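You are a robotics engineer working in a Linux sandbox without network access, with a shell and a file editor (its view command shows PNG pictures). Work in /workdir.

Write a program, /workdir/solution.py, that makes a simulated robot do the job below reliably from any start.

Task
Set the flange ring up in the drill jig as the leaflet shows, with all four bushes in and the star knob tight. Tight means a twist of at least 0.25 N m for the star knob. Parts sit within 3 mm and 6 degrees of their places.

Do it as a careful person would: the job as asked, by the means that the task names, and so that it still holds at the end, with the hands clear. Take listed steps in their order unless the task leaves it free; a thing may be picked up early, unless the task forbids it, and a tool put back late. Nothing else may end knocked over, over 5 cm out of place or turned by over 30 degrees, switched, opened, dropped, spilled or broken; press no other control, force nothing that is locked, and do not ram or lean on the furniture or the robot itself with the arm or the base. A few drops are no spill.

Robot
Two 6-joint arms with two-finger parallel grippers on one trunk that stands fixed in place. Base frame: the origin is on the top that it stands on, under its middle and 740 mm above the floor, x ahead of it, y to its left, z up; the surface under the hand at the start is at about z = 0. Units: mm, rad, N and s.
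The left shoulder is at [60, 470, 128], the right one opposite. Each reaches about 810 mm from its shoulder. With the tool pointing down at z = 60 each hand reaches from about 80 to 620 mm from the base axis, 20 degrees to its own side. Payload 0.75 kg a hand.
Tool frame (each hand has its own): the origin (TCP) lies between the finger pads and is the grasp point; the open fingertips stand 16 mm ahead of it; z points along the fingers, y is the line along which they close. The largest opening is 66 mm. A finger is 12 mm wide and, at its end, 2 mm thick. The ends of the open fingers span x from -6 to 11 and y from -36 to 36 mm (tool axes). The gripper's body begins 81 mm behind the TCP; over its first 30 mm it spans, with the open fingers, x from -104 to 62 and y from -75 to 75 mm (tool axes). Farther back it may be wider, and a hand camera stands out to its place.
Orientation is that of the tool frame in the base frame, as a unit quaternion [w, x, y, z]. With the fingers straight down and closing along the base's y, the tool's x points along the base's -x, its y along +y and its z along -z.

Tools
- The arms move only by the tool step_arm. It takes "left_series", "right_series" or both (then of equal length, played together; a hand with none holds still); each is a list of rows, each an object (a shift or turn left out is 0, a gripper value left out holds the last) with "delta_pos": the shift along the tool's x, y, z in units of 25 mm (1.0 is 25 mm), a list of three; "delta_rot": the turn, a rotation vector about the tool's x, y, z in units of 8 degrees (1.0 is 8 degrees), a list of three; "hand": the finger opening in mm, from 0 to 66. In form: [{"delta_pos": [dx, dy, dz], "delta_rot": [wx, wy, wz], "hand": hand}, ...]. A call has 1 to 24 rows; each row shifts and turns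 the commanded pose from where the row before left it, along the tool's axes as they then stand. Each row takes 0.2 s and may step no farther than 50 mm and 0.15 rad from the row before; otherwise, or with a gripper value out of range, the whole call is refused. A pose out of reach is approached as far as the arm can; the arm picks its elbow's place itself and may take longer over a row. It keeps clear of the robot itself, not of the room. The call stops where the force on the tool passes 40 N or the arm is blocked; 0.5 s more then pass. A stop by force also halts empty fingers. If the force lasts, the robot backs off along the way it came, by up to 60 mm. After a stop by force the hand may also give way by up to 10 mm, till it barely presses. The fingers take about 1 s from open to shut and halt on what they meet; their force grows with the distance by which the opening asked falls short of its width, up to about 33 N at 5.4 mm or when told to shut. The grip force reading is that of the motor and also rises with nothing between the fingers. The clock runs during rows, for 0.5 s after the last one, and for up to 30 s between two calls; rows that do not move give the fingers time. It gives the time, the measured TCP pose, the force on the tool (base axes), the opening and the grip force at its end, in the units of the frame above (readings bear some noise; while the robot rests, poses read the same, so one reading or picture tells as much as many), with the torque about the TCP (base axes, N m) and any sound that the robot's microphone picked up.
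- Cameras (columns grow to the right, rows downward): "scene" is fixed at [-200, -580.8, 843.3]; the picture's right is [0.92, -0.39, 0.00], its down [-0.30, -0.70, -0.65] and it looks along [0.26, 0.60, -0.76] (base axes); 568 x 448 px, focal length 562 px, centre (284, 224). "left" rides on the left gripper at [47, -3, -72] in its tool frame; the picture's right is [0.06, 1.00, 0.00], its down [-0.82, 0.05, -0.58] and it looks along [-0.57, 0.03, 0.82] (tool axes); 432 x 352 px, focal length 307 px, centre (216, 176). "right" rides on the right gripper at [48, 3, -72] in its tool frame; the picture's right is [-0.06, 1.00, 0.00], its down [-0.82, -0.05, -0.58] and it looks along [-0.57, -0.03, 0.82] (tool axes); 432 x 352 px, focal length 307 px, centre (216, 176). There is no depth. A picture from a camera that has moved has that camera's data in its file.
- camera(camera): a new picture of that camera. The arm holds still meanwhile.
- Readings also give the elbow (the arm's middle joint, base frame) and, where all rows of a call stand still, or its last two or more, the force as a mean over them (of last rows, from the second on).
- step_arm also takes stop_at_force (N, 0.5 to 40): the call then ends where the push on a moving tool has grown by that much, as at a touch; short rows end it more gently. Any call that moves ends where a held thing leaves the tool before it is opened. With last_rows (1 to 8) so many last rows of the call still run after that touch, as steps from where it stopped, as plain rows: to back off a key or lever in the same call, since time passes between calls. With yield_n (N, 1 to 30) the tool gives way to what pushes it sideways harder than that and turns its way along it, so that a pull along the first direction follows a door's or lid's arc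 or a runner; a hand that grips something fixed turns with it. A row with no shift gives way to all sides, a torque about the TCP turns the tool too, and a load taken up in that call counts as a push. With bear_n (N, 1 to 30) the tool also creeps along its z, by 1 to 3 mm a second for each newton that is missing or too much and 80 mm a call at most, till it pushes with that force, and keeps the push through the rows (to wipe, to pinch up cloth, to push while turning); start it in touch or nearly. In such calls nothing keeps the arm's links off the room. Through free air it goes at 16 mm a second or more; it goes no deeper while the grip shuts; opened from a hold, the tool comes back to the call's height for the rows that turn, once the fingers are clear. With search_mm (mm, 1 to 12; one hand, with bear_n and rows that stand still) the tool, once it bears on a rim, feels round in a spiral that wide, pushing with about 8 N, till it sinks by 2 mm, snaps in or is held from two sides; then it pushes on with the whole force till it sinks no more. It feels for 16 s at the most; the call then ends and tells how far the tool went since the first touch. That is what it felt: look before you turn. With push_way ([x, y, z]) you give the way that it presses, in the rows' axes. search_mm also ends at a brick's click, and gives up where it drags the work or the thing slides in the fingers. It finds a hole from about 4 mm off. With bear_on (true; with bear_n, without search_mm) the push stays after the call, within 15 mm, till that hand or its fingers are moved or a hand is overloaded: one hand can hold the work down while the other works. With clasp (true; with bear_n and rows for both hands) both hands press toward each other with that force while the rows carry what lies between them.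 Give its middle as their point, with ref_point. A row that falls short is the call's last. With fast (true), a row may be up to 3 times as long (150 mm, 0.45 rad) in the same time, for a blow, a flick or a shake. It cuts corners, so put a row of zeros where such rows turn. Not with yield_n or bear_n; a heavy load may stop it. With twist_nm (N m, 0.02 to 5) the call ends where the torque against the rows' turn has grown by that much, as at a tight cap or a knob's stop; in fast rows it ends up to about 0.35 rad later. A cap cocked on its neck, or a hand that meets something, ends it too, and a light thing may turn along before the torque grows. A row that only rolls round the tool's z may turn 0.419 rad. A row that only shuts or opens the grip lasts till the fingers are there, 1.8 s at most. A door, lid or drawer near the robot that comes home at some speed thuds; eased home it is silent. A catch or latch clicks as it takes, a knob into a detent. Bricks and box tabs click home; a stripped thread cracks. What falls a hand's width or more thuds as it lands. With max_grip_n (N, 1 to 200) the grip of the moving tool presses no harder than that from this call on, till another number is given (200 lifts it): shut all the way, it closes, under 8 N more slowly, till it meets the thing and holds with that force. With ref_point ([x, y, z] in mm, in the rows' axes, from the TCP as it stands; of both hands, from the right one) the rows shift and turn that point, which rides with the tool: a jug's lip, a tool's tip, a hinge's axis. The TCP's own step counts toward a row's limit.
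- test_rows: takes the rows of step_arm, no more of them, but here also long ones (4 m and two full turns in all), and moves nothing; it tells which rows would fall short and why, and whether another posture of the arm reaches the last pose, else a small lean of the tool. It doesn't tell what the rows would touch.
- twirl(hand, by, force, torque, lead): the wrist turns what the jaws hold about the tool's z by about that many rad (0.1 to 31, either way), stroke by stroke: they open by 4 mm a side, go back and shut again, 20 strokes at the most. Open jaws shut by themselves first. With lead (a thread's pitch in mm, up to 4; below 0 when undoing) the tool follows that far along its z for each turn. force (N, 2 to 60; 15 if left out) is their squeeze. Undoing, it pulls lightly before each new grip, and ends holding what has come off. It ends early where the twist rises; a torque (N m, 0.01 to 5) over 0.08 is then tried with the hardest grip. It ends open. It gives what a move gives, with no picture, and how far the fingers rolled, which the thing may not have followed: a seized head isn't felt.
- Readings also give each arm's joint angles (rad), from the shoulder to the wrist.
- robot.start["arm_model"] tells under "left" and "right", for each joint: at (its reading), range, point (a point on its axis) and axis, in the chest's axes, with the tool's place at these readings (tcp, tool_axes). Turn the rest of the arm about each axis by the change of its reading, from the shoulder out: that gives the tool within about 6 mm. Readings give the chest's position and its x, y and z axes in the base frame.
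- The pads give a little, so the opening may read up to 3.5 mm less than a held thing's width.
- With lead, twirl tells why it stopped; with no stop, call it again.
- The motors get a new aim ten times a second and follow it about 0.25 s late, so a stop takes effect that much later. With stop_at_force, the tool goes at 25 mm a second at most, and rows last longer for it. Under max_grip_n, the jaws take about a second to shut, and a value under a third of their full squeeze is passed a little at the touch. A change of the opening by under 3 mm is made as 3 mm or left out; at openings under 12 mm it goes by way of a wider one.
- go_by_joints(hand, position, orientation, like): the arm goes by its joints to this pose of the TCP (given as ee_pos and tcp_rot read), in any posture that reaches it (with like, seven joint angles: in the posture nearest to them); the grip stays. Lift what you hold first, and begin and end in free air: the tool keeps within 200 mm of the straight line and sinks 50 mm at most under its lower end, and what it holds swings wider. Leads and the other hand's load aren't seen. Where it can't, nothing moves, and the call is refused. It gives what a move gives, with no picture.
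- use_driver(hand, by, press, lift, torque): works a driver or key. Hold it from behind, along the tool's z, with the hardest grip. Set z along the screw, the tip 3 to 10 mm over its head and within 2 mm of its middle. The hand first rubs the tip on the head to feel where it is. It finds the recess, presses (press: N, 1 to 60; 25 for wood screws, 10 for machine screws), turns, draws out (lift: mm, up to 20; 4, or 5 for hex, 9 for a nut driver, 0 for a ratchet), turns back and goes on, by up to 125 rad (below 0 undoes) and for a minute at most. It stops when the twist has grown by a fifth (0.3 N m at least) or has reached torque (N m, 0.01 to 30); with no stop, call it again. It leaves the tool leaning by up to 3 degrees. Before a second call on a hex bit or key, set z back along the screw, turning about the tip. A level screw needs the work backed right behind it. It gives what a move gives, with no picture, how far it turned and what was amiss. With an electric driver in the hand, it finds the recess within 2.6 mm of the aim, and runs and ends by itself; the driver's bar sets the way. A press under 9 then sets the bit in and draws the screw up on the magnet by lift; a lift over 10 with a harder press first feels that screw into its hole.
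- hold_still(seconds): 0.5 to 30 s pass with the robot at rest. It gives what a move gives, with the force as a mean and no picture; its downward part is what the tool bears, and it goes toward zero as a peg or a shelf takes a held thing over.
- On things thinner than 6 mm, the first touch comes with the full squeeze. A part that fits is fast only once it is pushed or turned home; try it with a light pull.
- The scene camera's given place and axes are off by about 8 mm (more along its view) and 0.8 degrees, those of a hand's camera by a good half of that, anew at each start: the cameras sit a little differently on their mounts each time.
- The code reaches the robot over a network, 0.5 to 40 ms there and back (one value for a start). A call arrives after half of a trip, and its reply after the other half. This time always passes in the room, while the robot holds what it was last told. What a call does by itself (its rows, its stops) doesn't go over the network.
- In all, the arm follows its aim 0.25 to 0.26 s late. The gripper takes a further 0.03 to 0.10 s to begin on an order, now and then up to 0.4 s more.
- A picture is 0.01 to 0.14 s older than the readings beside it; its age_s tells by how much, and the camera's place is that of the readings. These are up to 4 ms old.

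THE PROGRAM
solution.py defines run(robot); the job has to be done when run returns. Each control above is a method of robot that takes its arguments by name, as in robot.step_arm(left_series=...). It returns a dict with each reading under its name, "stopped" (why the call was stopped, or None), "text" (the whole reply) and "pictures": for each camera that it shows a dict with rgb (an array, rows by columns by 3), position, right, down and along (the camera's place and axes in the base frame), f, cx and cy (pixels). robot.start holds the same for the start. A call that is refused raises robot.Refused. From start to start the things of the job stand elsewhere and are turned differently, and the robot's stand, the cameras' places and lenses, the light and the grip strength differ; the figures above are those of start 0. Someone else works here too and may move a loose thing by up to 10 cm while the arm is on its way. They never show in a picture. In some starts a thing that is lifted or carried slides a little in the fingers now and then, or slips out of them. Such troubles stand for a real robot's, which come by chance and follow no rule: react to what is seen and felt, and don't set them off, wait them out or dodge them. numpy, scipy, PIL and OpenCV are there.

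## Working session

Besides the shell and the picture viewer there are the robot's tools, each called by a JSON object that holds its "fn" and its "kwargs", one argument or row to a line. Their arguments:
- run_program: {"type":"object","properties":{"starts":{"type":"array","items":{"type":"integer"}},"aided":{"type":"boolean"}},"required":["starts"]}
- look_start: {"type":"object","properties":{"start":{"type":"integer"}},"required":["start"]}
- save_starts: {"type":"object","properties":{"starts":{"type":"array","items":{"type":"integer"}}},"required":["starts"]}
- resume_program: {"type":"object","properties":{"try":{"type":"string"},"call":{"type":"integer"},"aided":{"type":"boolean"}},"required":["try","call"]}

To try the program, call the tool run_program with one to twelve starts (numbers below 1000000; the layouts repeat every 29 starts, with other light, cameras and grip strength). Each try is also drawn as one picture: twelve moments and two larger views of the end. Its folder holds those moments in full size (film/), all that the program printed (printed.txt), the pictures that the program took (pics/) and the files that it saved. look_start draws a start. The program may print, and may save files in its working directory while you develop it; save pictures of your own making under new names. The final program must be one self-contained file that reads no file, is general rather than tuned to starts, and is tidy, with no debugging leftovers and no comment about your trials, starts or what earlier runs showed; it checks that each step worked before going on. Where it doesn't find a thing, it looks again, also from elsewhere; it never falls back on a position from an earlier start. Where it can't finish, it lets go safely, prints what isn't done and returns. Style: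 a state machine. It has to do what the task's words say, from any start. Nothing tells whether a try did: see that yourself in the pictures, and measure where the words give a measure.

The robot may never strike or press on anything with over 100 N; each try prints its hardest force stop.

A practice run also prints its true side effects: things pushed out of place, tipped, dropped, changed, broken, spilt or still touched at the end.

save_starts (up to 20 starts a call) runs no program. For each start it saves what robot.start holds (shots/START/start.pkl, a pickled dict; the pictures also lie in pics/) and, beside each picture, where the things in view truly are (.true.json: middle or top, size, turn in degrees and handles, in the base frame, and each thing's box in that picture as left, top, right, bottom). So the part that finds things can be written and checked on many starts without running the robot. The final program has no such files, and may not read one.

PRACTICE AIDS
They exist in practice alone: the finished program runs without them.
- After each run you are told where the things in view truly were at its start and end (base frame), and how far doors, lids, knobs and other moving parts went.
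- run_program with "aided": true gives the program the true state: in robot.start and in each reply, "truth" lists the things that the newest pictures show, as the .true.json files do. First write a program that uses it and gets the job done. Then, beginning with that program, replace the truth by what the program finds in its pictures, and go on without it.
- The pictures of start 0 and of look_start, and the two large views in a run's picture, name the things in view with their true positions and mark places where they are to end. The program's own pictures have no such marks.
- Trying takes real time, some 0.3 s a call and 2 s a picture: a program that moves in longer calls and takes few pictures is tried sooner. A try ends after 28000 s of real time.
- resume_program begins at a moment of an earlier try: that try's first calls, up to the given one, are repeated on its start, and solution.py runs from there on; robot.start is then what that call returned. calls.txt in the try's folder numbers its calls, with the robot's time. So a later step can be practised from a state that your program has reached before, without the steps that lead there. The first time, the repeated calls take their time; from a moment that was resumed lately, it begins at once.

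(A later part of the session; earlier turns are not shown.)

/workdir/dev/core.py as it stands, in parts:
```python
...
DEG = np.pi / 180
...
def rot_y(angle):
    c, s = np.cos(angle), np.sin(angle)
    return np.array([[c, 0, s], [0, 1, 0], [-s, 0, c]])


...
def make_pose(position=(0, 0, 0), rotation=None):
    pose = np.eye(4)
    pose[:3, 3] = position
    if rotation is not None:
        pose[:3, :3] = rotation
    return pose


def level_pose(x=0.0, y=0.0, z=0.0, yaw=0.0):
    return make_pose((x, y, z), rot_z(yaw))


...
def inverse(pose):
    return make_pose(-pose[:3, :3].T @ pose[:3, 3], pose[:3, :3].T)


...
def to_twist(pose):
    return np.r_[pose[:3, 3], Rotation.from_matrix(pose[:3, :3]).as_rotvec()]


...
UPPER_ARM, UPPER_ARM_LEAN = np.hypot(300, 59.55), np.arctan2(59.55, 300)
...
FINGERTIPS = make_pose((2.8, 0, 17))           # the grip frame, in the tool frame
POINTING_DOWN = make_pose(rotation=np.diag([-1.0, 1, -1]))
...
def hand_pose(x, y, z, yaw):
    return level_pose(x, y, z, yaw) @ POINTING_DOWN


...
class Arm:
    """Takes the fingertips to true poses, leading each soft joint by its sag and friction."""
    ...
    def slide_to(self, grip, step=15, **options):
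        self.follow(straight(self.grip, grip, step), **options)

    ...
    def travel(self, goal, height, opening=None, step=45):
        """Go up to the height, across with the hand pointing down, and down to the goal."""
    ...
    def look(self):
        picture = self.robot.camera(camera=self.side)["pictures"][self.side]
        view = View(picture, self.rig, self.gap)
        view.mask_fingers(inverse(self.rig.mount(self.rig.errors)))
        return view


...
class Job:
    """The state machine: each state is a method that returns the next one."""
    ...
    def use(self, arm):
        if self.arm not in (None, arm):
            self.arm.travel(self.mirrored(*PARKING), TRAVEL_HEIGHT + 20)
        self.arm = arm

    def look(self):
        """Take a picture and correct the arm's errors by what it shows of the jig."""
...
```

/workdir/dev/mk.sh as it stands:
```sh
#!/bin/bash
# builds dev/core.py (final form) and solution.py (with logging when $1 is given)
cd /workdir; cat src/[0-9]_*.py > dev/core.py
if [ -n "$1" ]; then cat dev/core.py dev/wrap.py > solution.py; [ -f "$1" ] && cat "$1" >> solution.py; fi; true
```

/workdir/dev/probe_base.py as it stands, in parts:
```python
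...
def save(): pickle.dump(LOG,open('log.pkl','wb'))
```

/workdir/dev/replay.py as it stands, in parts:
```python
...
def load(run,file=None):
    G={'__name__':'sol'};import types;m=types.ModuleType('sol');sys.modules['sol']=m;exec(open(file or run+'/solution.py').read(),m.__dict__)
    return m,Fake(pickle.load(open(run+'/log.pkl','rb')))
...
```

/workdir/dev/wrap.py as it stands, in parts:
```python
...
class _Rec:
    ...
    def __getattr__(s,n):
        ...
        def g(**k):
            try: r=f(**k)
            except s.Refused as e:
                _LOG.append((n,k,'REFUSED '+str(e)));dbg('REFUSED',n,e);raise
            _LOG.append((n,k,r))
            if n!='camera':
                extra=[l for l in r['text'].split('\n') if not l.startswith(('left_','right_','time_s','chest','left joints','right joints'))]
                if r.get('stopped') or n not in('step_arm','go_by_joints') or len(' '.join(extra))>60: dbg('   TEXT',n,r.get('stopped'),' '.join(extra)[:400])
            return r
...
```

View /workdir/tmp/a.png

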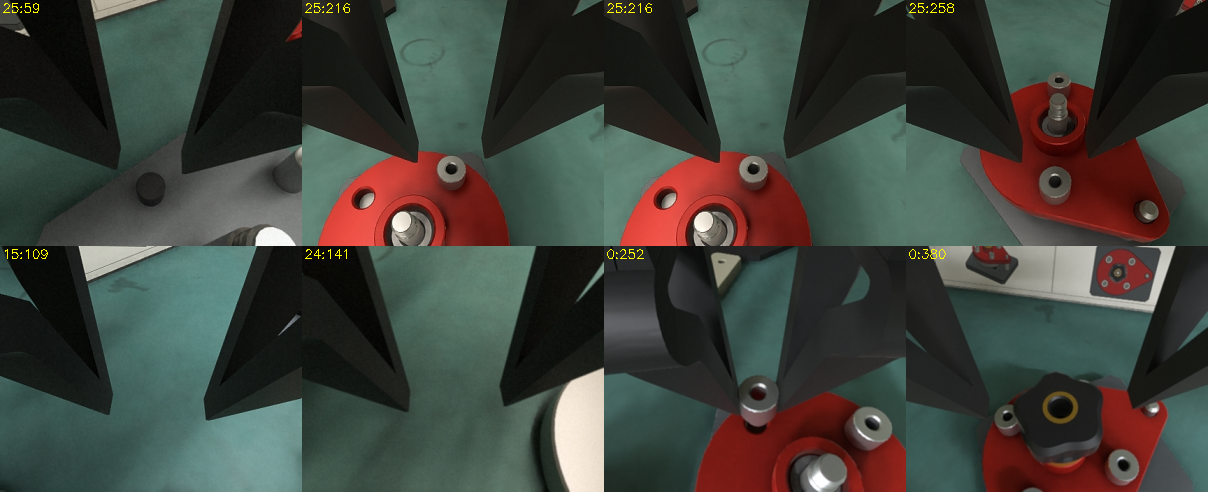

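```bash
cd /workdir && python3 - <<'E'
import pickle
L=pickle.load(open('runs/010_start25/log.pkl','rb'))
last=None
for i in range(211,len(L)):
    e=L[i];o=[(t['centre'],t['tilt']) for t in e[2].get('truth',[]) if t['name']=='drill bush' and t['centre'][0]>160 and t['centre'][1]>60]
    if o and o!=last: print(i,e[0][:5],o);last=o
for s,a in((25,297),(16,302),(7,304),(0,374)):
  L=pickle.load(open(f'runs/010_start{s}/log.pkl','rb'))
  for i in range(a,a+5):
    e=L[i];h='left' if s==7 else 'right';print(s,i,[(t['centre'],t['yaw'],t['tilt']) for t in e[2].get('truth',[]) if t['name'] in('jig base','star knob')],e[2][h+'_ee_pos'],e[2][h+'_joint angles'][6])
for s,a,n in((24,136,'flange ring'),(15,104,'centring boss'),(24,176,'bush plate')):
  L=pickle.load(open(f'runs/010_start{s}/log.pkl','rb'))
  print([(e[2].get('time_s'),[t['centre'] for t in e[2]['truth'] if t['name']==n]) for e in L[a:a+8] if e[0]!='camera'])
E
python3 -c "
from PIL import Image
import glob
f=sorted(glob.glob('runs/010_start25/film/*'))[-3:];print(f)
o=Image.new('RGB',(1200,330))
for i,x in enumerate(f): o.paste(Image.open(x).resize((400,330)),(400*i,0))
o.save('tmp/a.png')"
```

```text
211 step_ [([182.0, 87.0, 71.0], 0)]
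212 step_ [([183.0, 89.0, 59.0], 0)]
213 step_ [([183.0, 89.0, 60.0], 0)]
214 step_ [([183.0, 89.0, 57.0], 0)]
255 step_ [([183.0, 89.0, 58.0], 0)]
256 step_ [([183.0, 89.0, 57.0], 0)]
298 twirl [([183.0, 88.0, 57.0], 0)]
299 twirl [([185.0, 91.0, 64.0], 22)]
300 twirl [([185.0, 87.0, 64.0], 81)]
301 twirl [([191.0, 112.0, 29.0], 180)]
25 297 [([155.0, 47.0, 47.0], -90.0, 0), ([155.0, 60.0, 106.0], -115.0, 0)] [155.0, 61.9, 120.8] 0.056
25 298 [([155.0, 46.0, 47.0], -90.0, 0), ([155.0, 59.0, 105.0], 30.0, 0)] [156.4, 61.0, 113.2] 3.06
25 299 [([155.0, 47.0, 47.0], -90.0, 0), ([155.0, 60.0, 104.0], -179.0, 0)] [155.3, 61.2, 91.0] 2.272
25 300 [([155.0, 47.0, 47.0], -90.0, 0), ([155.0, 60.0, 103.0], 160.0, 0)] [156.0, 58.9, 74.1] 3.061
25 301 [([155.0, 46.0, 47.0], -90.0, 0), ([155.0, 59.0, 101.0], -159.0, 0)] [154.4, 59.8, 85.8] 2.716
16 302 [([155.0, -53.0, 47.0], -90.0, 0), ([155.0, -40.0, 106.0], -55.0, 0)] [148.9, -33.3, 123.7] -0.012
16 303 [([155.0, -53.0, 47.0], -90.0, 0), ([155.0, -40.0, 102.0], 156.0, 0)] [151.3, -39.0, 130.7] 2.615
16 304 [([155.0, -53.0, 47.0], -90.0, 0), ([155.0, -40.0, 102.0], -19.0, 0)] [142.2, -31.6, 135.3] -0.358
16 305 [([155.0, -53.0, 47.0], -90.0, 0), ([155.0, -40.0, 102.0], -19.0, 0)] [145.4, -31.1, 135.3] -0.36
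16 306 [([155.0, -53.0, 47.0], -90.0, 0), ([155.0, -40.0, 102.0], -19.0, 0)] [145.5, -31.2, 135.3] -0.36
7 304 [([145.0, -47.0, 47.0], 90.0, 0), ([145.0, -60.0, 107.0], 90.0, 4)] [145.1, -60.0, 118.7] -0.045
7 305 [([145.0, -47.0, 47.0], 90.0, 0), ([145.0, -60.0, 105.0], 19.0, 0)] [143.3, -56.6, 100.0] -2.538
7 306 [([145.0, -47.0, 47.0], 90.0, 0), ([145.0, -60.0, 104.0], -171.0, 0)] [144.6, -61.2, 84.5] -3.065
7 307 [([145.0, -47.0, 47.0], 90.0, 0), ([145.0, -60.0, 101.0], -145.0, 0)] [143.6, -57.7, 85.6] -2.69
7 308 [([139.0, -40.0, 47.0], 94.0, 0), ([140.0, -53.0, 99.0], 125.0, 0)] [137.5, -52.7, 104.5] 1.653
0 374 [([155.0, 47.0, 47.0], -90.0, 0), ([155.0, 60.0, 106.0], -66.0, 0)] [158.7, 55.3, 120.3] 0.009
0 375 [([155.0, 47.0, 47.0], -90.0, 0), ([155.0, 60.0, 104.0], -179.0, 0)] [158.6, 53.6, 89.6] 3.047
0 376 [([159.0, 47.0, 47.0], -70.0, 0), ([155.0, 59.0, 102.0], 44.0, 0)] [158.6, 51.5, 88.9] 2.855
0 377 [([161.0, 47.0, 47.0], -56.0, 0), ([153.0, 58.0, 99.0], 71.0, 0)] [156.3, 54.9, 83.4] 2.667
0 378 [([161.0, 48.0, 47.0], -56.0, 0), ([153.0, 58.0, 98.0], 113.0, 0)] [159.1, 54.1, 91.2] 1.129
[(247.9, [[-2.0, -280.0, 8.0]]), (249.4, [[50.0, -281.0, 8.0]]), (251.5, [[97.0, -281.0, 8.0]]), (256.4, [[97.0, -281.0, 8.0]])]
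[(199.5, [[218.0, 239.0, 25.0]]), (204.5, [[218.0, 239.0, 25.0]]), (207.0, [[167.0, 274.0, 25.0]]), (211.7, [[167.0, 274.0, 25.0]])]
[(319.8, [[40.0, 189.0, 14.0]]), (321.3, [[40.0, 189.0, 14.0]]), (323.1, [[41.0, 191.0, 14.0]]), (325.6, [[41.0, 191.0, 14.0]]), (326.3, [[41.0, 191.0, 14.0]]), (330.5, [[41.0, 191.0, 14.0]])]
['runs/010_start25/film/09_411s.png', 'runs/010_start25/film/10_562s.png', 'runs/010_start25/film/11_811s.png']
```

```bash
cd /workdir/dev && export OMP_NUM_THREADS=1 && cat > k3.py <<'E'
from core import *
import pickle
from scipy.optimize import least_squares
np.set_printoptions(precision=1,suppress=True,linewidth=200)
D=pickle.load(open('../tmp/k2.pkl','rb'))
def grav(q,j):
    f=np.sin(q[...,1]+q[...,2]);u=np.sin(q[...,1]+UPPER_ARM_LEAN)
    return (u*1.5+f)/2 if j==1 else f
def prep(v):
    v=[c for c in v if abs(c['F'][2])<4.5 and (c['gf']<5 or c['gap']<18)]
    N=8;C=np.array([np.r_[np.tile(c['C'][0],(max(N+1-len(c['C']),0),1)),c['C'][-N-1:]] for c in v])
    q0=np.array([c['q0'] if len(c['C'])<=N+1 else c['C'][-N-1]+np.array([0,15,6,0,0,0])/1e3-np.clip(c['C'][-N-1]-c['C'][max(-N-4,-len(c['C']))],-.004,.004) for c in v]);q1=np.array([c['q1'] for c in v])
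    return C,q0,q1
def sim(p,j,C,q0,q1,end=.3):
    s0,s1,f0,f1,tau=p;g=grav(q1,j)-.85;sag=(s0+s1*g)/1e3;f=(f0+f1*g)/1e3;q=q0[:,j].copy();a=1-np.exp(-.05/(tau/100))
    for k in range(32+int(end/.05+.5)):
        t=min((k+1)/4,8);i=min(int(t),7);c=C[:,i,j]+(t-i)*(C[:,i+1,j]-C[:,i,j]);e=c+sag-q;q+=a*(e-np.clip(e,-f,f))
    return (q1[:,j]-q)*1e3
if __name__=='__main__':
  A=[]
  for key,v in D.items():
    if len(v)<60: continue
    d=prep(v);o=[];A.append([])
    for j in range(6):
        w=.05 if j in(1,2) else 50
        r=least_squares(lambda p:np.r_[sim(p,j,*d),w*p[1],w*p[3]],[[0,20,6,0,0,0][j],0,[3,15,5,3,3,3][j],0,10],loss='soft_l1',f_scale=1.5,bounds=([-99,-99,0,-99,1],99))
        A[-1].append(np.r_[r.x,1.48*np.median(abs(r.fun[:-2])),r.fun[:-2].std()])
    print(key[0][-2:],key[1][0],len(d[0]),A[-1][1],A[-1][2],A[-1][4][[0,2,4,5]])
  print(np.median(A,0));print(np.std(A,0))
E
python3 k3.py
```

```text
t0 l 60 [22.8 24.3 17.7 10.8 10.4  3.2  3.2] [ 3.   9.7  7.5 11.7 13.5  2.8  3. ] [ 1.2  3.2 12.6  4.8]
t0 r 131 [22.7 26.  20.3 15.3 12.3  2.8  3.9] [  6.3 -10.6   8.7 -13.2  16.8   3.3   6.7] [ 0.   4.3 15.8  3.8]
13 r 93 [25.  28.3 20.2 13.4  6.2  1.9  4. ] [ 3.8 -2.   8.2 -2.1 17.4  2.4  3.2] [-1.3  5.5 11.   4.5]
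15 l 73 [22.2 28.9 19.5 11.9  1.   2.   2.8] [ 4.9  0.7  7.1  7.  12.9  2.3  3. ] [ 2.7  3.7 20.3  3.1]
15 r 85 [24.  30.  20.  14.5  8.9  3.3  5.9] [  3.5 -14.4   9.1  14.2   1.    4.9   9.7] [ 4.   5.6 11.5  5.1]
16 l 63 [20.3 20.6 17.9 12.6  5.2  2.   2.7] [ 8.5 20.9  9.1  6.6  4.3  4.   5.3] [-3.5  4.2 14.4  3.5]
16 r 85 [24.7 24.9 19.4 12.8 13.4  2.   2.7] [ 3.8 -5.7  8.3 -7.3 18.6  2.3  2.9] [ 0.2  3.1 13.5  2.6]
24 r 78 [24.3 25.7 20.8 15.3 12.3  2.1  3.2] [ 2.2 -4.2  7.2 -3.  15.4  2.5  3.2] [5.2 4.1 1.  4. ]
25 l 65 [19.7 24.  17.7 13.1 19.3  1.8  2.4] [ 8.7  5.   6.4 -5.7 12.5  2.6  3. ] [-0.5  3.1 14.2  3.1]
25 r 87 [20.2 25.5 17.9 13.1 12.1  2.2  2.6] [ 7.1  2.9  6.8  3.4 12.8  2.5  5.1] [-0.5  4.6  8.5  2.8]
t3 l 91 [20.  20.6 20.6 19.6 13.4  2.6  4.5] [ 4.3 12.3  9.3 15.4 14.5  3.4  4.5] [-0.4  6.1  9.   4. ]
t7 l 82 [21.3 26.2 18.3 10.8  6.2  2.3  2.8] [ 4.1 16.2  6.9  5.7 13.1  3.   4.5] [ 0.8  2.8 13.7  3.2]
t7 r 66 [21.2 22.8 19.2  8.8  9.   1.9  2.3] [ 4.8 -1.1  6.7  2.6 13.1  2.3  2.6] [ 2.8  4.5 13.6  2.8]
[[ 0.5 -0.   2.6  0.  11.8  1.3  2.1]
 [22.2 25.5 19.4 13.1 10.4  2.1  2.8]
 [ 4.3  0.7  7.5  3.4 13.1  2.6  3.2]
 [ 0.1 -0.   1.6 -0.  28.5  2.   2.1]
 [ 0.2  0.   4.2 -0.  13.5  3.5  4.2]
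 [ 0.6 -0.   2.6  0.  11.   2.9  3.5]]
[[ 1.5  0.   0.4  0.   4.6  0.6  0.5]
 [ 1.8  2.7  1.1  2.5  4.5  0.5  1. ]
 [ 2.   9.9  1.   8.3  4.7  0.7  1.9]
 [ 1.4  0.   0.9  0.  30.3  0.5  0.5]
 [ 2.2  0.   1.   0.   4.3  0.8  0.9]
 [ 1.8  0.   1.4  0.   4.4  0.7  1. ]]
```

```bash
cd /workdir/dev && export OMP_NUM_THREADS=1 && cat > k4.py <<'E'
from k3 import *
np.set_printoptions(precision=2)
P=np.array([[0,0,2.6,0],[22.2,25.5,19.4,13.1],[4.3,0,7.5,0],[0,0,2,0],[0,0,4.2,0],[0,0,2.6,0]])
R={j:[] for j in range(6)};S={j:[] for j in range(6)}
for key,v in D.items():
    last={}
    for c in v:
        if abs(c['F'][2])>4.5 or(c['gf']>5 and c['gap']>18): last={};continue
        if c['q1'][2]<.85: continue
        for j in range(6):
            C=c['C'][:,j];d=C[-1]-C[max(-5,-len(C))];dq=c['q1'][j]-c['q0'][j]
            if abs(dq)<.003 or d*dq<=0: continue
            w=np.sign(d);g=grav(c['q1'],j)-.85
            r=(c['q1'][j]-C[-1])*1e3-(P[j,0]+P[j,1]*g-w*(P[j,2]+P[j,3]*g))
            S[j].append((abs(dq),-w*r))
            if j in last: R[j].append((np.abs(c['q1']-last[j][2])@Arm.LEVERS,w*last[j][1],r,last[j][0]))
            last[j]=(r,w,c['q1'])
for j in range(6):
    A=np.array(R[j]);o=[]
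    for lo,hi in((0,30),(30,100),(100,9999)):
        for w in(1,-1):
            B=A[(A[:,0]>lo)&(A[:,0]<hi)&(A[:,1]==w)]
            o.append(f'{len(B):3d} sd{B[:,2].std():.1f} r{np.corrcoef(B[:,2],B[:,3])[0,1]:+.2f}' if len(B)>5 else '-')
    s=np.array(S[j]);print(j,' | '.join(o),np.array([s[(s[:,0]>a)&(s[:,0]<b),1].mean() for a,b in((0,.008),(.008,.03),(.03,.1),(.1,9))]))
E
python3 k4.py 2>/dev/null
```

```text
0 - |   6 sd2.5 r+0.16 |  19 sd3.5 r+0.37 |  15 sd3.5 r+0.03 |  67 sd3.3 r+0.47 |  94 sd4.2 r+0.08 [-1.57 -1.42 -1.6  -0.07]
1  83 sd2.9 r+0.59 |  13 sd3.7 r+0.53 |  93 sd3.1 r+0.29 |  20 sd2.9 r+0.22 | 107 sd3.4 r+0.37 | 119 sd4.9 r+0.14 [-1.31 -0.92 -0.42 -0.52]
2  83 sd4.7 r+0.63 |  16 sd5.3 r+0.42 |  33 sd3.7 r+0.66 |  71 sd4.1 r+0.17 |  81 sd4.3 r+0.22 | 163 sd4.9 r+0.45 [-0.43  0.05  0.69 -0.54]
3  13 sd2.0 r-0.36 |  44 sd3.1 r+0.19 |   7 sd2.5 r-0.20 |  25 sd3.1 r+0.17 |  22 sd2.0 r+0.40 |  61 sd2.8 r-0.47 [-1.16 -1.65 -3.14 -0.37]
4 119 sd5.3 r+0.68 |  59 sd4.3 r+0.54 |  91 sd4.4 r+0.59 |  22 sd3.9 r+0.15 | 147 sd4.4 r+0.44 | 118 sd4.8 r+0.18 [ 1.35  0.99 -0.42 -0.14]
5  25 sd8.1 r+0.80 |  15 sd6.8 r+0.84 |  36 sd5.4 r+0.28 |  31 sd5.7 r+0.25 |  64 sd5.8 r+0.32 | 119 sd5.6 r-0.02 [-2.47 -3.34  0.62  1.29]
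```

```bash
cd /workdir/dev && export OMP_NUM_THREADS=1 && python3 - <<'E'
from k3 import *
v=D['../runs/010_start16','right']
for c in v[22:62]:
    f=lambda a:' '.join(f'{x:5.0f}' for x in a*1e3)
    print(c['i'],f"{len(c['C'])-1:2d}",'dC',f(c['C'][-1]-c['C'][0]),' dq',f((c['q1']-c['q0'])[[0,4,5]]),' lag',f(c['q1']-c['C'][-1]),' F',c['F'][2])
E
```

```text
163  3 dC    -4   -15   -15     7    19    -3  dq    -0    13    -2  lag     2    29     3     1     7     2  F -3.1
164  3 dC    -0    -3     1    -4   -17     1  dq    -0   -16    -2  lag     2    32     3     2     8    -1  F -3.1
165  3 dC    -0     1     2     3     8    -4  dq     0     2     1  lag     3    32    -0    -3     2     4  F -3.5
166  7 dC     5    28    35    -3   -41     3  dq     1   -43     1  lag    -1     7    -4     3    -0     2  F -0.1
167  5 dC    -8    14    37     4   -59    -3  dq    -0   -46    -0  lag     6    11   -16     0    14     5  F 8.2
168  3 dC     0     0     0     0     0     0  dq    -0   -11    -0  lag     6    10    -5    -1     2     4  F 1.5
169  7 dC     0   -86  -102    -2   132     3  dq     0   128     4  lag     6    46    10    -3    -2     5  F -2.8
171 24 dC   659  -968  1003    -6    27  -208  dq   647    35  -221  lag    -7    -5    -7     5     6    -8  F 1.5
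172  3 dC     1    47    97     0  -144     0  dq     2  -144    -2  lag    -5    -4    -3     4     6   -10  F 2.1
174  6 dC    11   209    23     0  -229    16  dq    19  -234    30  lag     3    -5    -2     1     0     3  F 2.0
176  5 dC   -11    64    32     6   -89    -6  dq   -12   -84    -9  lag     3    -2    -6    -1     5     1  F 2.4
177  3 dC     0     0     0     0     0     0  dq    -0    -2    -1  lag     2     0    -6    -1     3     0  F 8.2
178  8 dC    -3  -131  -102    -3   200     1  dq     3   192    11  lag     8    20    13    -3    -6    10  F -1.6
180 24 dC  -725   743 -1000     2   270  -931  dq  -733   273  -931  lag     0     4    12    -1    -3    11  F -1.4
181  6 dC    -4    22    99     4  -122    -3  dq    -3  -117   -12  lag     2     2    -3     1     3     2  F 0.8
183  3 dC     4     9    13    -2   -23     5  dq     1   -21     0  lag    -2     7    -7     2     5    -2  F 1.3
185  3 dC     2     7    16     1   -25    -1  dq     1   -23     0  lag    -3    11    -9     1     6    -1  F 2.7
187  3 dC    -5   -16   -11     5    10    -3  dq     0    -1     2  lag     2    27     3    -3    -5     4  F 0.3
188  3 dC     0    -0     1     2    -4     2  dq    -0    -0    -0  lag     2    27     3    -5    -1     2  F -0.7
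189  3 dC    -0    -0     0     2    -2    -0  dq     0     0     0  lag     2    27     2    -7     1     2  F -0.2
190  7 dC     6    30    27    -4   -35     3  dq     1   -30     2  lag    -3     7    -7    -2     5     1  F 0.8
191  3 dC    -9     6    11     2   -19    -1  dq    -3   -19    -2  lag     3     3    -7     3     5    -1  F 10.5
192  3 dC     0     0     0     0     0     0  dq    -0    -2    -0  lag     3     4    -3     3     3    -1  F 0.8
193  7 dC    -4   -92   -98     3   142     1  dq    -4   136    -2  lag     2    38    17     4    -4    -5  F -2.8
195 22 dC   646  -661   872   -16  -145  1007  dq   648  -141  1015  lag     5    -3    -3    -1    -0     3  F 1.1
197  6 dC   -11   187    -4     4  -193   -10  dq    -9  -190    -4  lag     7    -1     7    -2     3     9  F 0.9
199  5 dC    -2    55    43     3   -80    -6  dq    -8   -82   -17  lag     1    -4    -5     3     1    -2  F 1.4
200  3 dC     0     0     0     0     0     0  dq     3     1     6  lag     4    -2    -4    -4     2     4  F 9.8
201  8 dC     1  -125   -93    -4   184     5  dq    -3   175    -0  lag     1    27    13     2    -7    -1  F -2.8
203 24 dC  -597   760 -1150     2   405   -99  dq  -600   405   -95  lag    -3     4    19     3    -7     2  F -1.8
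204  6 dC     5    20    94   -11  -112     4  dq     8   -96     3  lag    -1     7   -11     5     9     1  F 1.7
206  3 dC    -3     3    24    12   -37    -5  dq     1   -41    -0  lag     3     8    -4    -1     5     6  F 1.0
208  3 dC    -2     7    13    -5   -24    -5  dq    -1   -29    -8  lag     4     4    -1     2    -0     3  F 1.7
210  3 dC     2   -23    -7    -5     1     2  dq     0     2     3  lag     2    28     4    -2     1     4  F -0.9
211  3 dC     0     1    -2     8     2    -0  dq     0    -2    -1  lag     2    26     8    -2    -3     3  F -0.7
212  3 dC     0    -1     2    -4    -6     2  dq    -0     2    -0  lag     2    29     3     2     5     1  F -1.2
213  7 dC    -2    34    26     3   -31    -2  dq    -0   -33    -1  lag     4     2    -0    -1     3     2  F 0.9
214  3 dC     2     5    11    -1   -18     0  dq     0   -18     1  lag     2    -0    -0    -1     2     3  F 7.8
215  3 dC     0     0     0     0     0     0  dq     1     1     1  lag     3     4    -1    -2     3     4  F 4.3
216  7 dC    -1   -86  -102    -2   138     3  dq    -1   139     2  lag     3    46     9     0     4     3  F -2.4
```

```bash
cd /workdir && cat > dev/p_geo.py <<'E'
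def probe(robot):
    import os,re
    print('can read',os.path.exists('/workdir/dev/core.py'),os.getcwd())
    j=Job(robot);L,R=j.arms
    j.use(R);j.use(L);j.use(R)
    def test(arm,grips):
        rows=[];a=arm.aim
        for g in grips:
            g=g@inverse(FINGERTIPS);t=to_twist(inverse(a)@g);a=g;rows.append({'delta_pos':(t[:3]/25).tolist(),'delta_rot':(t[3:]/8/DEG).tolist()})
        return robot.test_rows(**{arm.side+'_series':rows})
    first=True
    for gap in(66,35):
      R.travel(hand_pose(150,-230,150,1.2),130,gap)
      for name,far,near in(('pole',(0,-220),(0,-20)),('ped',(60,-230),(60,-400))):
        for z in(18,120)[:1+(gap==66)]:
            o=[]
            for yaw in range(-60,250,20):
                r=test(R,[hand_pose(*far,z,(yaw+70)/2*DEG),hand_pose(*far,z,yaw*DEG),hand_pose(*near,z,yaw*DEG)])
                if first: print({k:v for k,v in r.items() if k!='truth'});first=False
                m=re.findall(r'short by ([\d.]+)',r['text']);o.append(round(float(m[-1])+(20 if name=='pole' else 70)) if m else None)
            print(gap,name,z,o)
    L.travel(hand_pose(200,120,110,0),130,20)
    R.travel(hand_pose(200,-170,200,90*DEG),130,66)
    R.slide_to(level_pose(200,-70,170,90*DEG)@make_pose(rotation=rot_y(-50*DEG))@POINTING_DOWN,30)
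    for yaw in(0,-90,-180,45):
        L.travel(hand_pose(200,120,110,yaw*DEG),110);R.look()
E
dev/mk.sh dev/p_geo.py; sed -i "s/if n!='camera':/if n not in('camera','test_rows'):/" dev/wrap.py solution.py
```

```text
(no output)
```

{"fn": "run_program", "kwargs": {
  "starts": [15],
  "aided": true
}}

```text
start 15: the program ran to its end; ended at 61 s after 119 calls; force stops 0; side effects: none; picture: runs/011_start15/film.png
truly, at the start (base frame, mm): jig base middle [155.0, 47.0, 47.0], turned -90.0 degrees; rest button middle [115.0, 174.0, 17.0], turned -65.0 degrees; centring boss middle [218.0, 239.0, 25.0], turned -92.0 degrees; flange ring middle [242.0, 363.0, 8.0], turned -63.0 degrees; bush plate middle [243.0, -139.0, 14.0], turned -75.0 degrees; drill bush middle [-4.0, -95.0, 18.0], turned -79.0 degrees; drill bush middle [5.0, -142.0, 18.0], turned -79.0 degrees; drill bush middle [15.0, -189.0, 18.0], turned -79.0 degrees; drill bush middle [24.0, -236.0, 18.0], turned -79.0 degrees; thrust collar middle [110.0, -132.0, 6.0], turned -115.0 degrees; star knob middle [104.0, -284.0, 14.0], turned -57.0 degrees; leaflet middle [464.0, -29.0, 133.0], turned -98.0 degrees; button stand middle [95.0, 218.0, 8.0], turned -65.0 degrees; bush stand middle [10.0, -165.0, 8.0], turned -79.0 degrees
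truly, at the end (base frame, mm): jig base middle [155.0, 47.0, 47.0], turned -90.0 degrees; rest button middle [74.0, 261.0, 17.0], turned -65.0 degrees; rest button middle [95.0, 218.0, 17.0], turned -65.0 degrees; rest button middle [115.0, 174.0, 17.0], turned -65.0 degrees; centring boss middle [218.0, 239.0, 25.0], turned -92.0 degrees; flange ring middle [242.0, 363.0, 8.0], turned -63.0 degrees; bush plate middle [243.0, -139.0, 14.0], turned -75.0 degrees; drill bush middle [-4.0, -95.0, 18.0], turned -79.0 degrees; drill bush middle [5.0, -142.0, 18.0], turned -79.0 degrees; drill bush middle [15.0, -189.0, 18.0], turned -79.0 degrees; drill bush middle [24.0, -236.0, 18.0], turned -79.0 degrees; thrust collar middle [110.0, -132.0, 6.0], turned -115.0 degrees; star knob middle [104.0, -284.0, 14.0], turned -57.0 degrees; button stand middle [95.0, 218.0, 8.0], turned -65.0 degrees; bush stand middle [10.0, -165.0, 8.0], turned -79.0 degrees; leaflet middle [464.0, -29.0, 133.0], turned -98.0 degrees
can read True /workdir/runs/011_start15
{'stopped': None, 'text': "right hand would fall short: row 3 (row 3: the arm would meet the robot's body; short by 55.0 mm and 0.0 rad; no clear posture reaches the last pose from here)", 'right hand would fall short': "row 3 (row 3: the arm would meet the robot's body; short by 55.0 mm and 0.0 rad; no clear posture reaches the last pose from here)", 'pictures': {}}
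66 pole 18 [75, 94, 103, 100, 102, 96, 81, 127, 135, 121, 96, 105, 102, 100, 92, 73]
66 pole 120 [68, 66, 51, 78, 87, 90, 80, 60, 127, 129, 104, 69, 87, 87, 85, 70]
66 ped 18 [165, 175, 172, 173, 173, 161, 149, 131, 140, 159, 173, 173, 171, 177, 168, 153]
66 ped 120 [None, 76, 77, 85, 84, 78, None, None, None, None, 75, 75, 78, 82, 75, None]
35 pole 18 [75, 84, 89, 95, 96, 87, 81, 127, 135, 121, 87, 94, 97, 93, 84, 73]
35 ped 18 [159, 163, 154, 157, 159, 155, 141, 131, 140, 155, 162, 154, 154, 163, 160, 149]
calls 120 pics 4 real 127
```

```bash
cd /workdir && ls . dev src runs && wc -l src/* && cat src/1_geometry.py
```

```text
.:
dev
pics
runs
shots
solution.py
src
start0
tmp

dev:
c1.py
core.py
g1.py
g2.py
g3.py
g4.py
g5.py
g6.py
geo.py
k1.py
k2.py
k3.py
k4.py
mk.sh
mont.py
p_geo.py
p_stats.py
pics.py
probe_base.py
replay.py
seg.sh
sum.sh
t1.py
t2.py
t3.py
wrap.py

runs:
003_start1
004_start0
005_start20
006_start20
007_start13
007_start20
007_start3
007_start7
008_start13
008_start20
008_start24
008_start7
009_start0
009_start20
010_start0
010_start13
010_start15
010_start16
010_start24
010_start25
010_start3
010_start7
011_start15

src:
1_geometry.py
2_vision.py
3_belief.py
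4_arm.py
5_job.py
  353 src/1_geometry.py
  266 src/2_vision.py
  227 src/3_belief.py
  211 src/4_arm.py
  302 src/5_job.py
 1359 total
"""Set the flange ring up in the drill jig, in the order of the leaflet.

Three rest buttons, centring boss, flange ring, bush plate, four drill bushes,
thrust collar and star knob go on one after the other, then the knob is
tightened. Outline models of the parts are fitted to the pictures; one Kalman
filter turns these fits into the places of the parts and into the errors of the
arms' readings. The job itself is the state machine in class Job.

Units: mm, rad, N. Poses are 4 x 4 matrices.
"""
import itertools
from dataclasses import dataclass
from functools import cache, cached_property

import cv2
import numpy as np
from scipy.ndimage import gaussian_filter1d
from scipy.spatial.transform import Rotation

DEG = np.pi / 180


# ---------------------------------------------------------------- poses

def rot_x(angle):
    c, s = np.cos(angle), np.sin(angle)
    return np.array([[1, 0, 0], [0, c, -s], [0, s, c]])


def rot_y(angle):
    c, s = np.cos(angle), np.sin(angle)
    return np.array([[c, 0, s], [0, 1, 0], [-s, 0, c]])


def rot_z(angle):
    c, s = np.cos(angle), np.sin(angle)
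    return np.array([[c, -s, 0], [s, c, 0], [0, 0, 1]])


def make_pose(position=(0, 0, 0), rotation=None):
    pose = np.eye(4)
    pose[:3, 3] = position
    if rotation is not None:
        pose[:3, :3] = rotation
    return pose


def level_pose(x=0.0, y=0.0, z=0.0, yaw=0.0):
    return make_pose((x, y, z), rot_z(yaw))


def raised(pose, height):
    return level_pose(z=height) @ pose


def inverse(pose):
    return make_pose(-pose[:3, :3].T @ pose[:3, 3], pose[:3, :3].T)


def from_twist(twist):
    """Pose for a shift and a rotation vector, six numbers in all."""
    return make_pose(twist[:3], cv2.Rodrigues(np.array(twist[3:], float))[0])


def to_twist(pose):
    return np.r_[pose[:3, 3], Rotation.from_matrix(pose[:3, :3]).as_rotvec()]


def adjoint(pose):
    """Matrix that carries a small twist out of the pose's own frame."""
    rotation = pose[:3, :3]
    lever = np.cross(pose[:3, 3], rotation.T).T
    return np.block([[rotation, lever], [np.zeros((3, 3)), rotation]])


def transform(pose, points):
    return np.asarray(points) @ pose[:3, :3].T + pose[:3, 3]


def wrap(angle):
    return (angle + np.pi) % (2 * np.pi) - np.pi


def yaw_of(pose):
    """Heading of a level part, or of a hand that points down."""
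    return np.arctan2(-pose[0, 1], pose[1, 1])


def tilt_of(pose):
    return np.arccos(np.clip(pose[2, 2], -1, 1))


def spread(across, up, tilt_deg, yaw_deg):
    """Standard deviations of a twist."""
    return np.array([across, across, up, tilt_deg * DEG, tilt_deg * DEG, yaw_deg * DEG])


# ---------------------------------------------------------------- part models

def ring_points(radius, z, count=8, x=0.0, y=0.0):
    angles = np.arange(count) * 2 * np.pi / count
    return np.c_[x + radius * np.cos(angles), y + radius * np.sin(angles), np.full(count, z)]


def edge_samples(start, end, spacing, sure=True):
    """Rows of point, step along the edge, and whether the edge always shows."""
    start, end = np.array(start, float), np.array(end, float)
    count = max(1, round(np.linalg.norm(end - start) / spacing))
    step = (end - start) / count
    points = start + (np.arange(count)[:, None] + 0.5) * step
    return np.c_[points, np.tile(np.r_[step, sure], (count, 1))]


class Shape:
    """How a part looks: its edges, the upright cylinders it is made of, its colours."""

    def __init__(self, radius, height, period=0.0):
        self.radius, self.height = radius, height
        self.period = period          # turn after which it looks the same; 0 if round
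        self.edges = np.zeros((0, 7))
        self.walls, self.solids, self.patches = [], [], []

    def add_rim(self, radius, z, x=0.0, y=0.0, sure=True):
        count = int(14 * np.sqrt(radius))
        points = ring_points(radius, z, count, x, y)
        steps = (np.roll(points, -1, 0) - np.roll(points, 1, 0)) / 2
        self.edges = np.r_[self.edges, np.c_[points, steps, np.full(count, sure)]]

    def add_outline(self, corners, z, sure=True):
        for start, end in zip(corners, np.roll(corners, -1, 0)):
            self.edges = np.r_[self.edges, edge_samples([*start, z], [*end, z], 3.5, sure)]

    def add_slab(self, left, right, half_width, corner, z):
        inner = half_width - corner
        half = [(right, inner), (right - corner, half_width), (left + corner, half_width), (left, inner)]
        self.add_outline(half + [(x, -y) for x, y in half[::-1]], z)

    def add_post(self, radius, low, high, x=0.0, bore=0.0, wall=True):
        self.solids.append((x, radius, bore, low, high))
        if wall:
            self.walls.append((x, radius, low + 1, high - 1))

    def add_patch(self, material, points):
        self.patches.append((material, np.array(points, float)))

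    def edges_from(self, eye):
        """All edges, with the cylinders' flanks as they show from this eye point."""
        edges = [self.edges]
        for x, radius, low, high in self.walls:
            distance = np.hypot(eye[0] - x, eye[1])
            if distance > 1.2 * radius:
                for side in (-1, 1):
                    angle = np.arctan2(eye[1], eye[0] - x) + side * np.arccos(radius / distance)
                    foot = x + radius * np.cos(angle), radius * np.sin(angle)
                    edges.append(edge_samples([*foot, low], [*foot, high], 2.5, sure=False))
        return np.vstack(edges)

    def hides(self, points, eye, margin):
        """Which points lie behind the part, if it were wider by the margin."""
        hidden = np.zeros(len(points), bool)
        ray = eye - points
        rise = np.where(abs(ray[:, 2]) < 1e-6, 1e-6, ray[:, 2])
        for x, radius, bore, low, high in self.solids:
            levels = np.array([[low + 0.3], [high - 0.3]])
            enter, leave = np.sort(np.clip((levels - points[:, 2]) / rise, 0, 1), axis=0)
            offset, run = points[:, :2] - (x, 0), ray[:, :2]
            nearest = np.clip(-(offset * run).sum(1) / ((run ** 2).sum(1) + 1e-9), enter, leave)
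            near, first, last = (np.linalg.norm(offset + t[:, None] * run, axis=1)
                                 for t in (nearest, enter, leave))
            hidden |= (leave > enter) & (near < radius + margin) & (np.maximum(first, last) > bore - margin)
        return hidden

    def distance(self, points):
        """Rough distance of points from the part; below zero inside it."""
        x, radius, bore, low, high = np.array(self.solids).T[..., None]
        out, z = np.hypot(points[:, 0] - x, points[:, 1]), points[:, 2]
        return np.max([out - radius, np.where(bore > 0, bore - out, -radius), z - high, low - z], axis=0).min(0)

    def depth(self, tilt):
        """How far the part reaches below its origin when it is tilted."""
        return max(radius * np.sin(tilt) - z * np.cos(tilt) for _, radius, _, *ends in self.solids for z in ends)


JIG_TOP, STUD_TOP, PIN_X = 16.0, 94.0, 72.0
BUTTON_HOLES = [(42 * np.cos(a * DEG), 42 * np.sin(a * DEG)) for a in (90, 210, 330)]
BUSH_HOLES = [(40 * np.cos(a * DEG), 40 * np.sin(a * DEG)) for a in (45, 135, 225, 315)]
STAND_TOP, STAND_PITCH = 16.0, 48.0
PLATE_TOP = 12.0


def stand_slots(count):
    return (np.arange(count) - (count - 1) / 2) * STAND_PITCH


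def jig_shape():
    shape = Shape(100, STUD_TOP, 2 * np.pi)
    shape.add_slab(-63.7, 89.7, 61.7, 7.9, JIG_TOP - 0.1)
    for x, y in BUTTON_HOLES:
        shape.add_rim(4.3, JIG_TOP - 0.3, x, y)
    for x in (0, 26):
        shape.add_post(63, 0, JIG_TOP - 0.5, x, wall=False)
    shape.add_post(5.8, JIG_TOP, 81)
    shape.add_post(4.8, 81, STUD_TOP - 1, wall=False)
    shape.add_rim(4.0, STUD_TOP, sure=False)
    shape.add_post(8.7, JIG_TOP, 42, PIN_X)
    shape.add_rim(8.7, 42, PIN_X, sure=False)
    shape.add_post(4.8, 42, 63, PIN_X)
    shape.add_rim(3.1, 64.6, PIN_X, sure=False)
    shape.add_patch("iron", [(x, y, JIG_TOP) for x in (-54, -20, 48, 80) for y in (-52, -20, 20, 52)])
    shape.add_patch("bench", [(x, y, 0) for x in (-50, 13, 76) for y in (-80, 80)]
                    + [(x, y, 0) for x in (-82, 108) for y in (-45, 0, 45)])
    return shape


def stand_shape(count):
    end = stand_slots(count)[-1] + 22
    shape = Shape(end, STAND_TOP, np.pi)
    shape.add_slab(-end, end, 22, 5.1, STAND_TOP - 0.2)
    for x in stand_slots(count):
        shape.add_post(22, 0, STAND_TOP - 0.5, x, wall=False)
    shape.add_patch("wood", [(x, y, STAND_TOP) for x in stand_slots(count - 1) for y in (-14, 0, 14)])
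    shape.add_patch("bench", [(x, y, 4) for x in stand_slots(count) for y in (-36, 36)])
    for side in (-1, 1):
        shape.add_patch("wood", [(side * (end - 7), y, STAND_TOP) for y in (-14, 14)])
        shape.add_patch("bench", [(side * (end + 10), y, z) for y in (-12, 0, 12) for z in (0, STAND_TOP)])
    return shape


def button_shape():
    shape = Shape(8, 12)
    shape.add_post(8, 0, 11.5)
    shape.add_rim(7.9, 11.55)
    shape.add_rim(7.8, 0.3, sure=False)
    shape.add_post(4, -10, 0)
    shape.add_rim(3.5, -9.7, sure=False)
    shape.add_patch("black", ring_points(4.5, 12))
    return shape


def bush_shape():
    shape = Shape(9, 14)
    shape.add_post(9, 0, 13.4, bore=4.2)
    shape.add_rim(8.5, 14)
    shape.add_rim(8.8, 0.3, sure=False)
    shape.add_rim(4.0, 14, sure=False)
    shape.add_rim(3.2, 13.1)
    shape.add_post(6, -11, 0, bore=3.2)
    shape.add_rim(5.5, -10.7, sure=False)
    shape.add_rim(3.2, -11)
    shape.add_patch("steel", ring_points(6.2, 14))
    shape.add_patch("dark", ring_points(1, 13.5, 3))
    return shape


def boss_shape():
    shape = Shape(28.5, 50)
    shape.add_post(28.5, 0, 22.5)
    shape.add_post(26.7, 22.5, 26, wall=False)
    shape.add_post(11.9, 26, 48.5, bore=6.5)
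    shape.add_rim(28.5, 22.3, sure=False)
    shape.add_rim(26.7, 26)
    shape.add_rim(10.5, 50)
    shape.add_rim(6.9, 50)
    shape.add_patch("steel", np.r_[ring_points(21, 26), ring_points(9, 50, 4)])
    shape.add_patch("bench", ring_points(46, 10, 12))
    return shape


def flange_shape():
    shape = Shape(51, 16)
    shape.add_post(51, 0, 15.7, bore=29.3)
    shape.add_rim(50.6, 16)
    shape.add_rim(29.7, 16)
    shape.add_patch("steel", ring_points(40, 16, 12))
    shape.add_patch("bench", ring_points(66, 6, 12))
    shape.add_patch("bench", ring_points(10, 8, 4))
    return shape


def plate_shape():
    shape = Shape(60, 28, 2 * np.pi)
    flank = np.arccos(40 / PIN_X)
    back, nose = np.linspace(flank, 2 * np.pi - flank, 66), np.linspace(-flank, flank, 10)
    shape.add_outline(np.r_[np.c_[np.cos(back), np.sin(back)] * 53.5,
                            np.c_[np.cos(nose), np.sin(nose)] * 13.5 + (PIN_X, 0)], PLATE_TOP)
    for share in (0, 0.25, 0.5, 0.75, 1):
        shape.add_post(53.5 - 40 * share, 0, PLATE_TOP, PIN_X * share, wall=False)
    for x, y in BUSH_HOLES:
        shape.add_rim(7.25, PLATE_TOP, x, y)
    shape.add_rim(6.35, PLATE_TOP, PIN_X)
    shape.add_post(17.2, PLATE_TOP, 27, bore=12.5)
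    shape.add_rim(17.3, 27.2, sure=False)
    shape.add_rim(12.5, 27.2)
    shape.add_patch("red", [*ring_points(46, PLATE_TOP, 4), *ring_points(27, PLATE_TOP, 4)])
    shape.add_patch("red", [(58, 10, PLATE_TOP), (58, -10, PLATE_TOP), (82, 0, PLATE_TOP)])
    shape.add_patch("bench", [*ring_points(68, 4, 12)[2:11], (70, 36, 4), (70, -36, 4), (100, 0, 4)])
    return shape


def collar_shape():
    shape = Shape(18, 12)
    shape.add_post(18, 0, 11.5, bore=7.4)
    shape.add_rim(17.5, 12)
    shape.add_rim(18, 0.5, sure=False)
    shape.add_rim(7.35, 12)
    shape.add_rim(6.3, 10.9, sure=False)
    shape.add_patch("brass", ring_points(12.5, 12))
    shape.add_patch("bench", ring_points(30, 5, 10))
    return shape


def knob_outline(mean=22.45, swing=1.8, count=80):
    angles = np.arange(count) * 2 * np.pi / count
    radii = mean + swing * np.cos(5 * angles) - 0.25 * np.cos(10 * angles)
    return radii[:, None] * np.c_[np.cos(angles), np.sin(angles)]


def knob_shape():
    shape = Shape(24, 28, 2 * np.pi / 5)
    shape.add_post(23, 12, 24.7, wall=False)
    shape.add_post(13, 0, 12, wall=False)
    shape.add_post(19, 24.7, 28, wall=False)
    shape.add_outline(knob_outline(), 24.7)
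    shape.add_outline(knob_outline(19.8, 1.57), 28, sure=False)
    shape.add_rim(8.6, 28)
    shape.add_rim(6.3, 28)
    shape.add_patch("black", ring_points(15, 28, 10))
    shape.add_patch("brass", ring_points(7.5, 28))
    shape.add_patch("bench", ring_points(40, 16, 10))
    return shape


def finger_corners(gap, side):
    """Outline of a finger as the hand camera sees it, from between the fingertips."""
    inner = gap / 2
    corners = np.array([(-26.3, inner + 6, -60), (-4.8, inner, 0), (4.8, inner, 0),
                        (4.8, inner + 2.7, 0), (17.5, inner + 27.2, -60)])
    return corners * (1, side, 1)


def fingers_shape(gap):
    shape = Shape(0, 0)
    for side in (-1, 1):
        far_root, far_tip, near_tip, outer_tip, near_root = finger_corners(gap, side)
        for start, end in ((far_tip, (far_tip + far_root) / 2), (far_tip, near_tip),
                           (outer_tip, (3 * outer_tip + near_root) / 4)):
            samples = edge_samples(start, end, 0.8)[1:-1]
            shape.edges = np.r_[shape.edges, samples]
            inward = (-1.5, 0, 0) if start is outer_tip else (0, 1.5 * side, 0)
            shape.add_patch("finger", samples[::3, :3] + inward)
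    return shape
```

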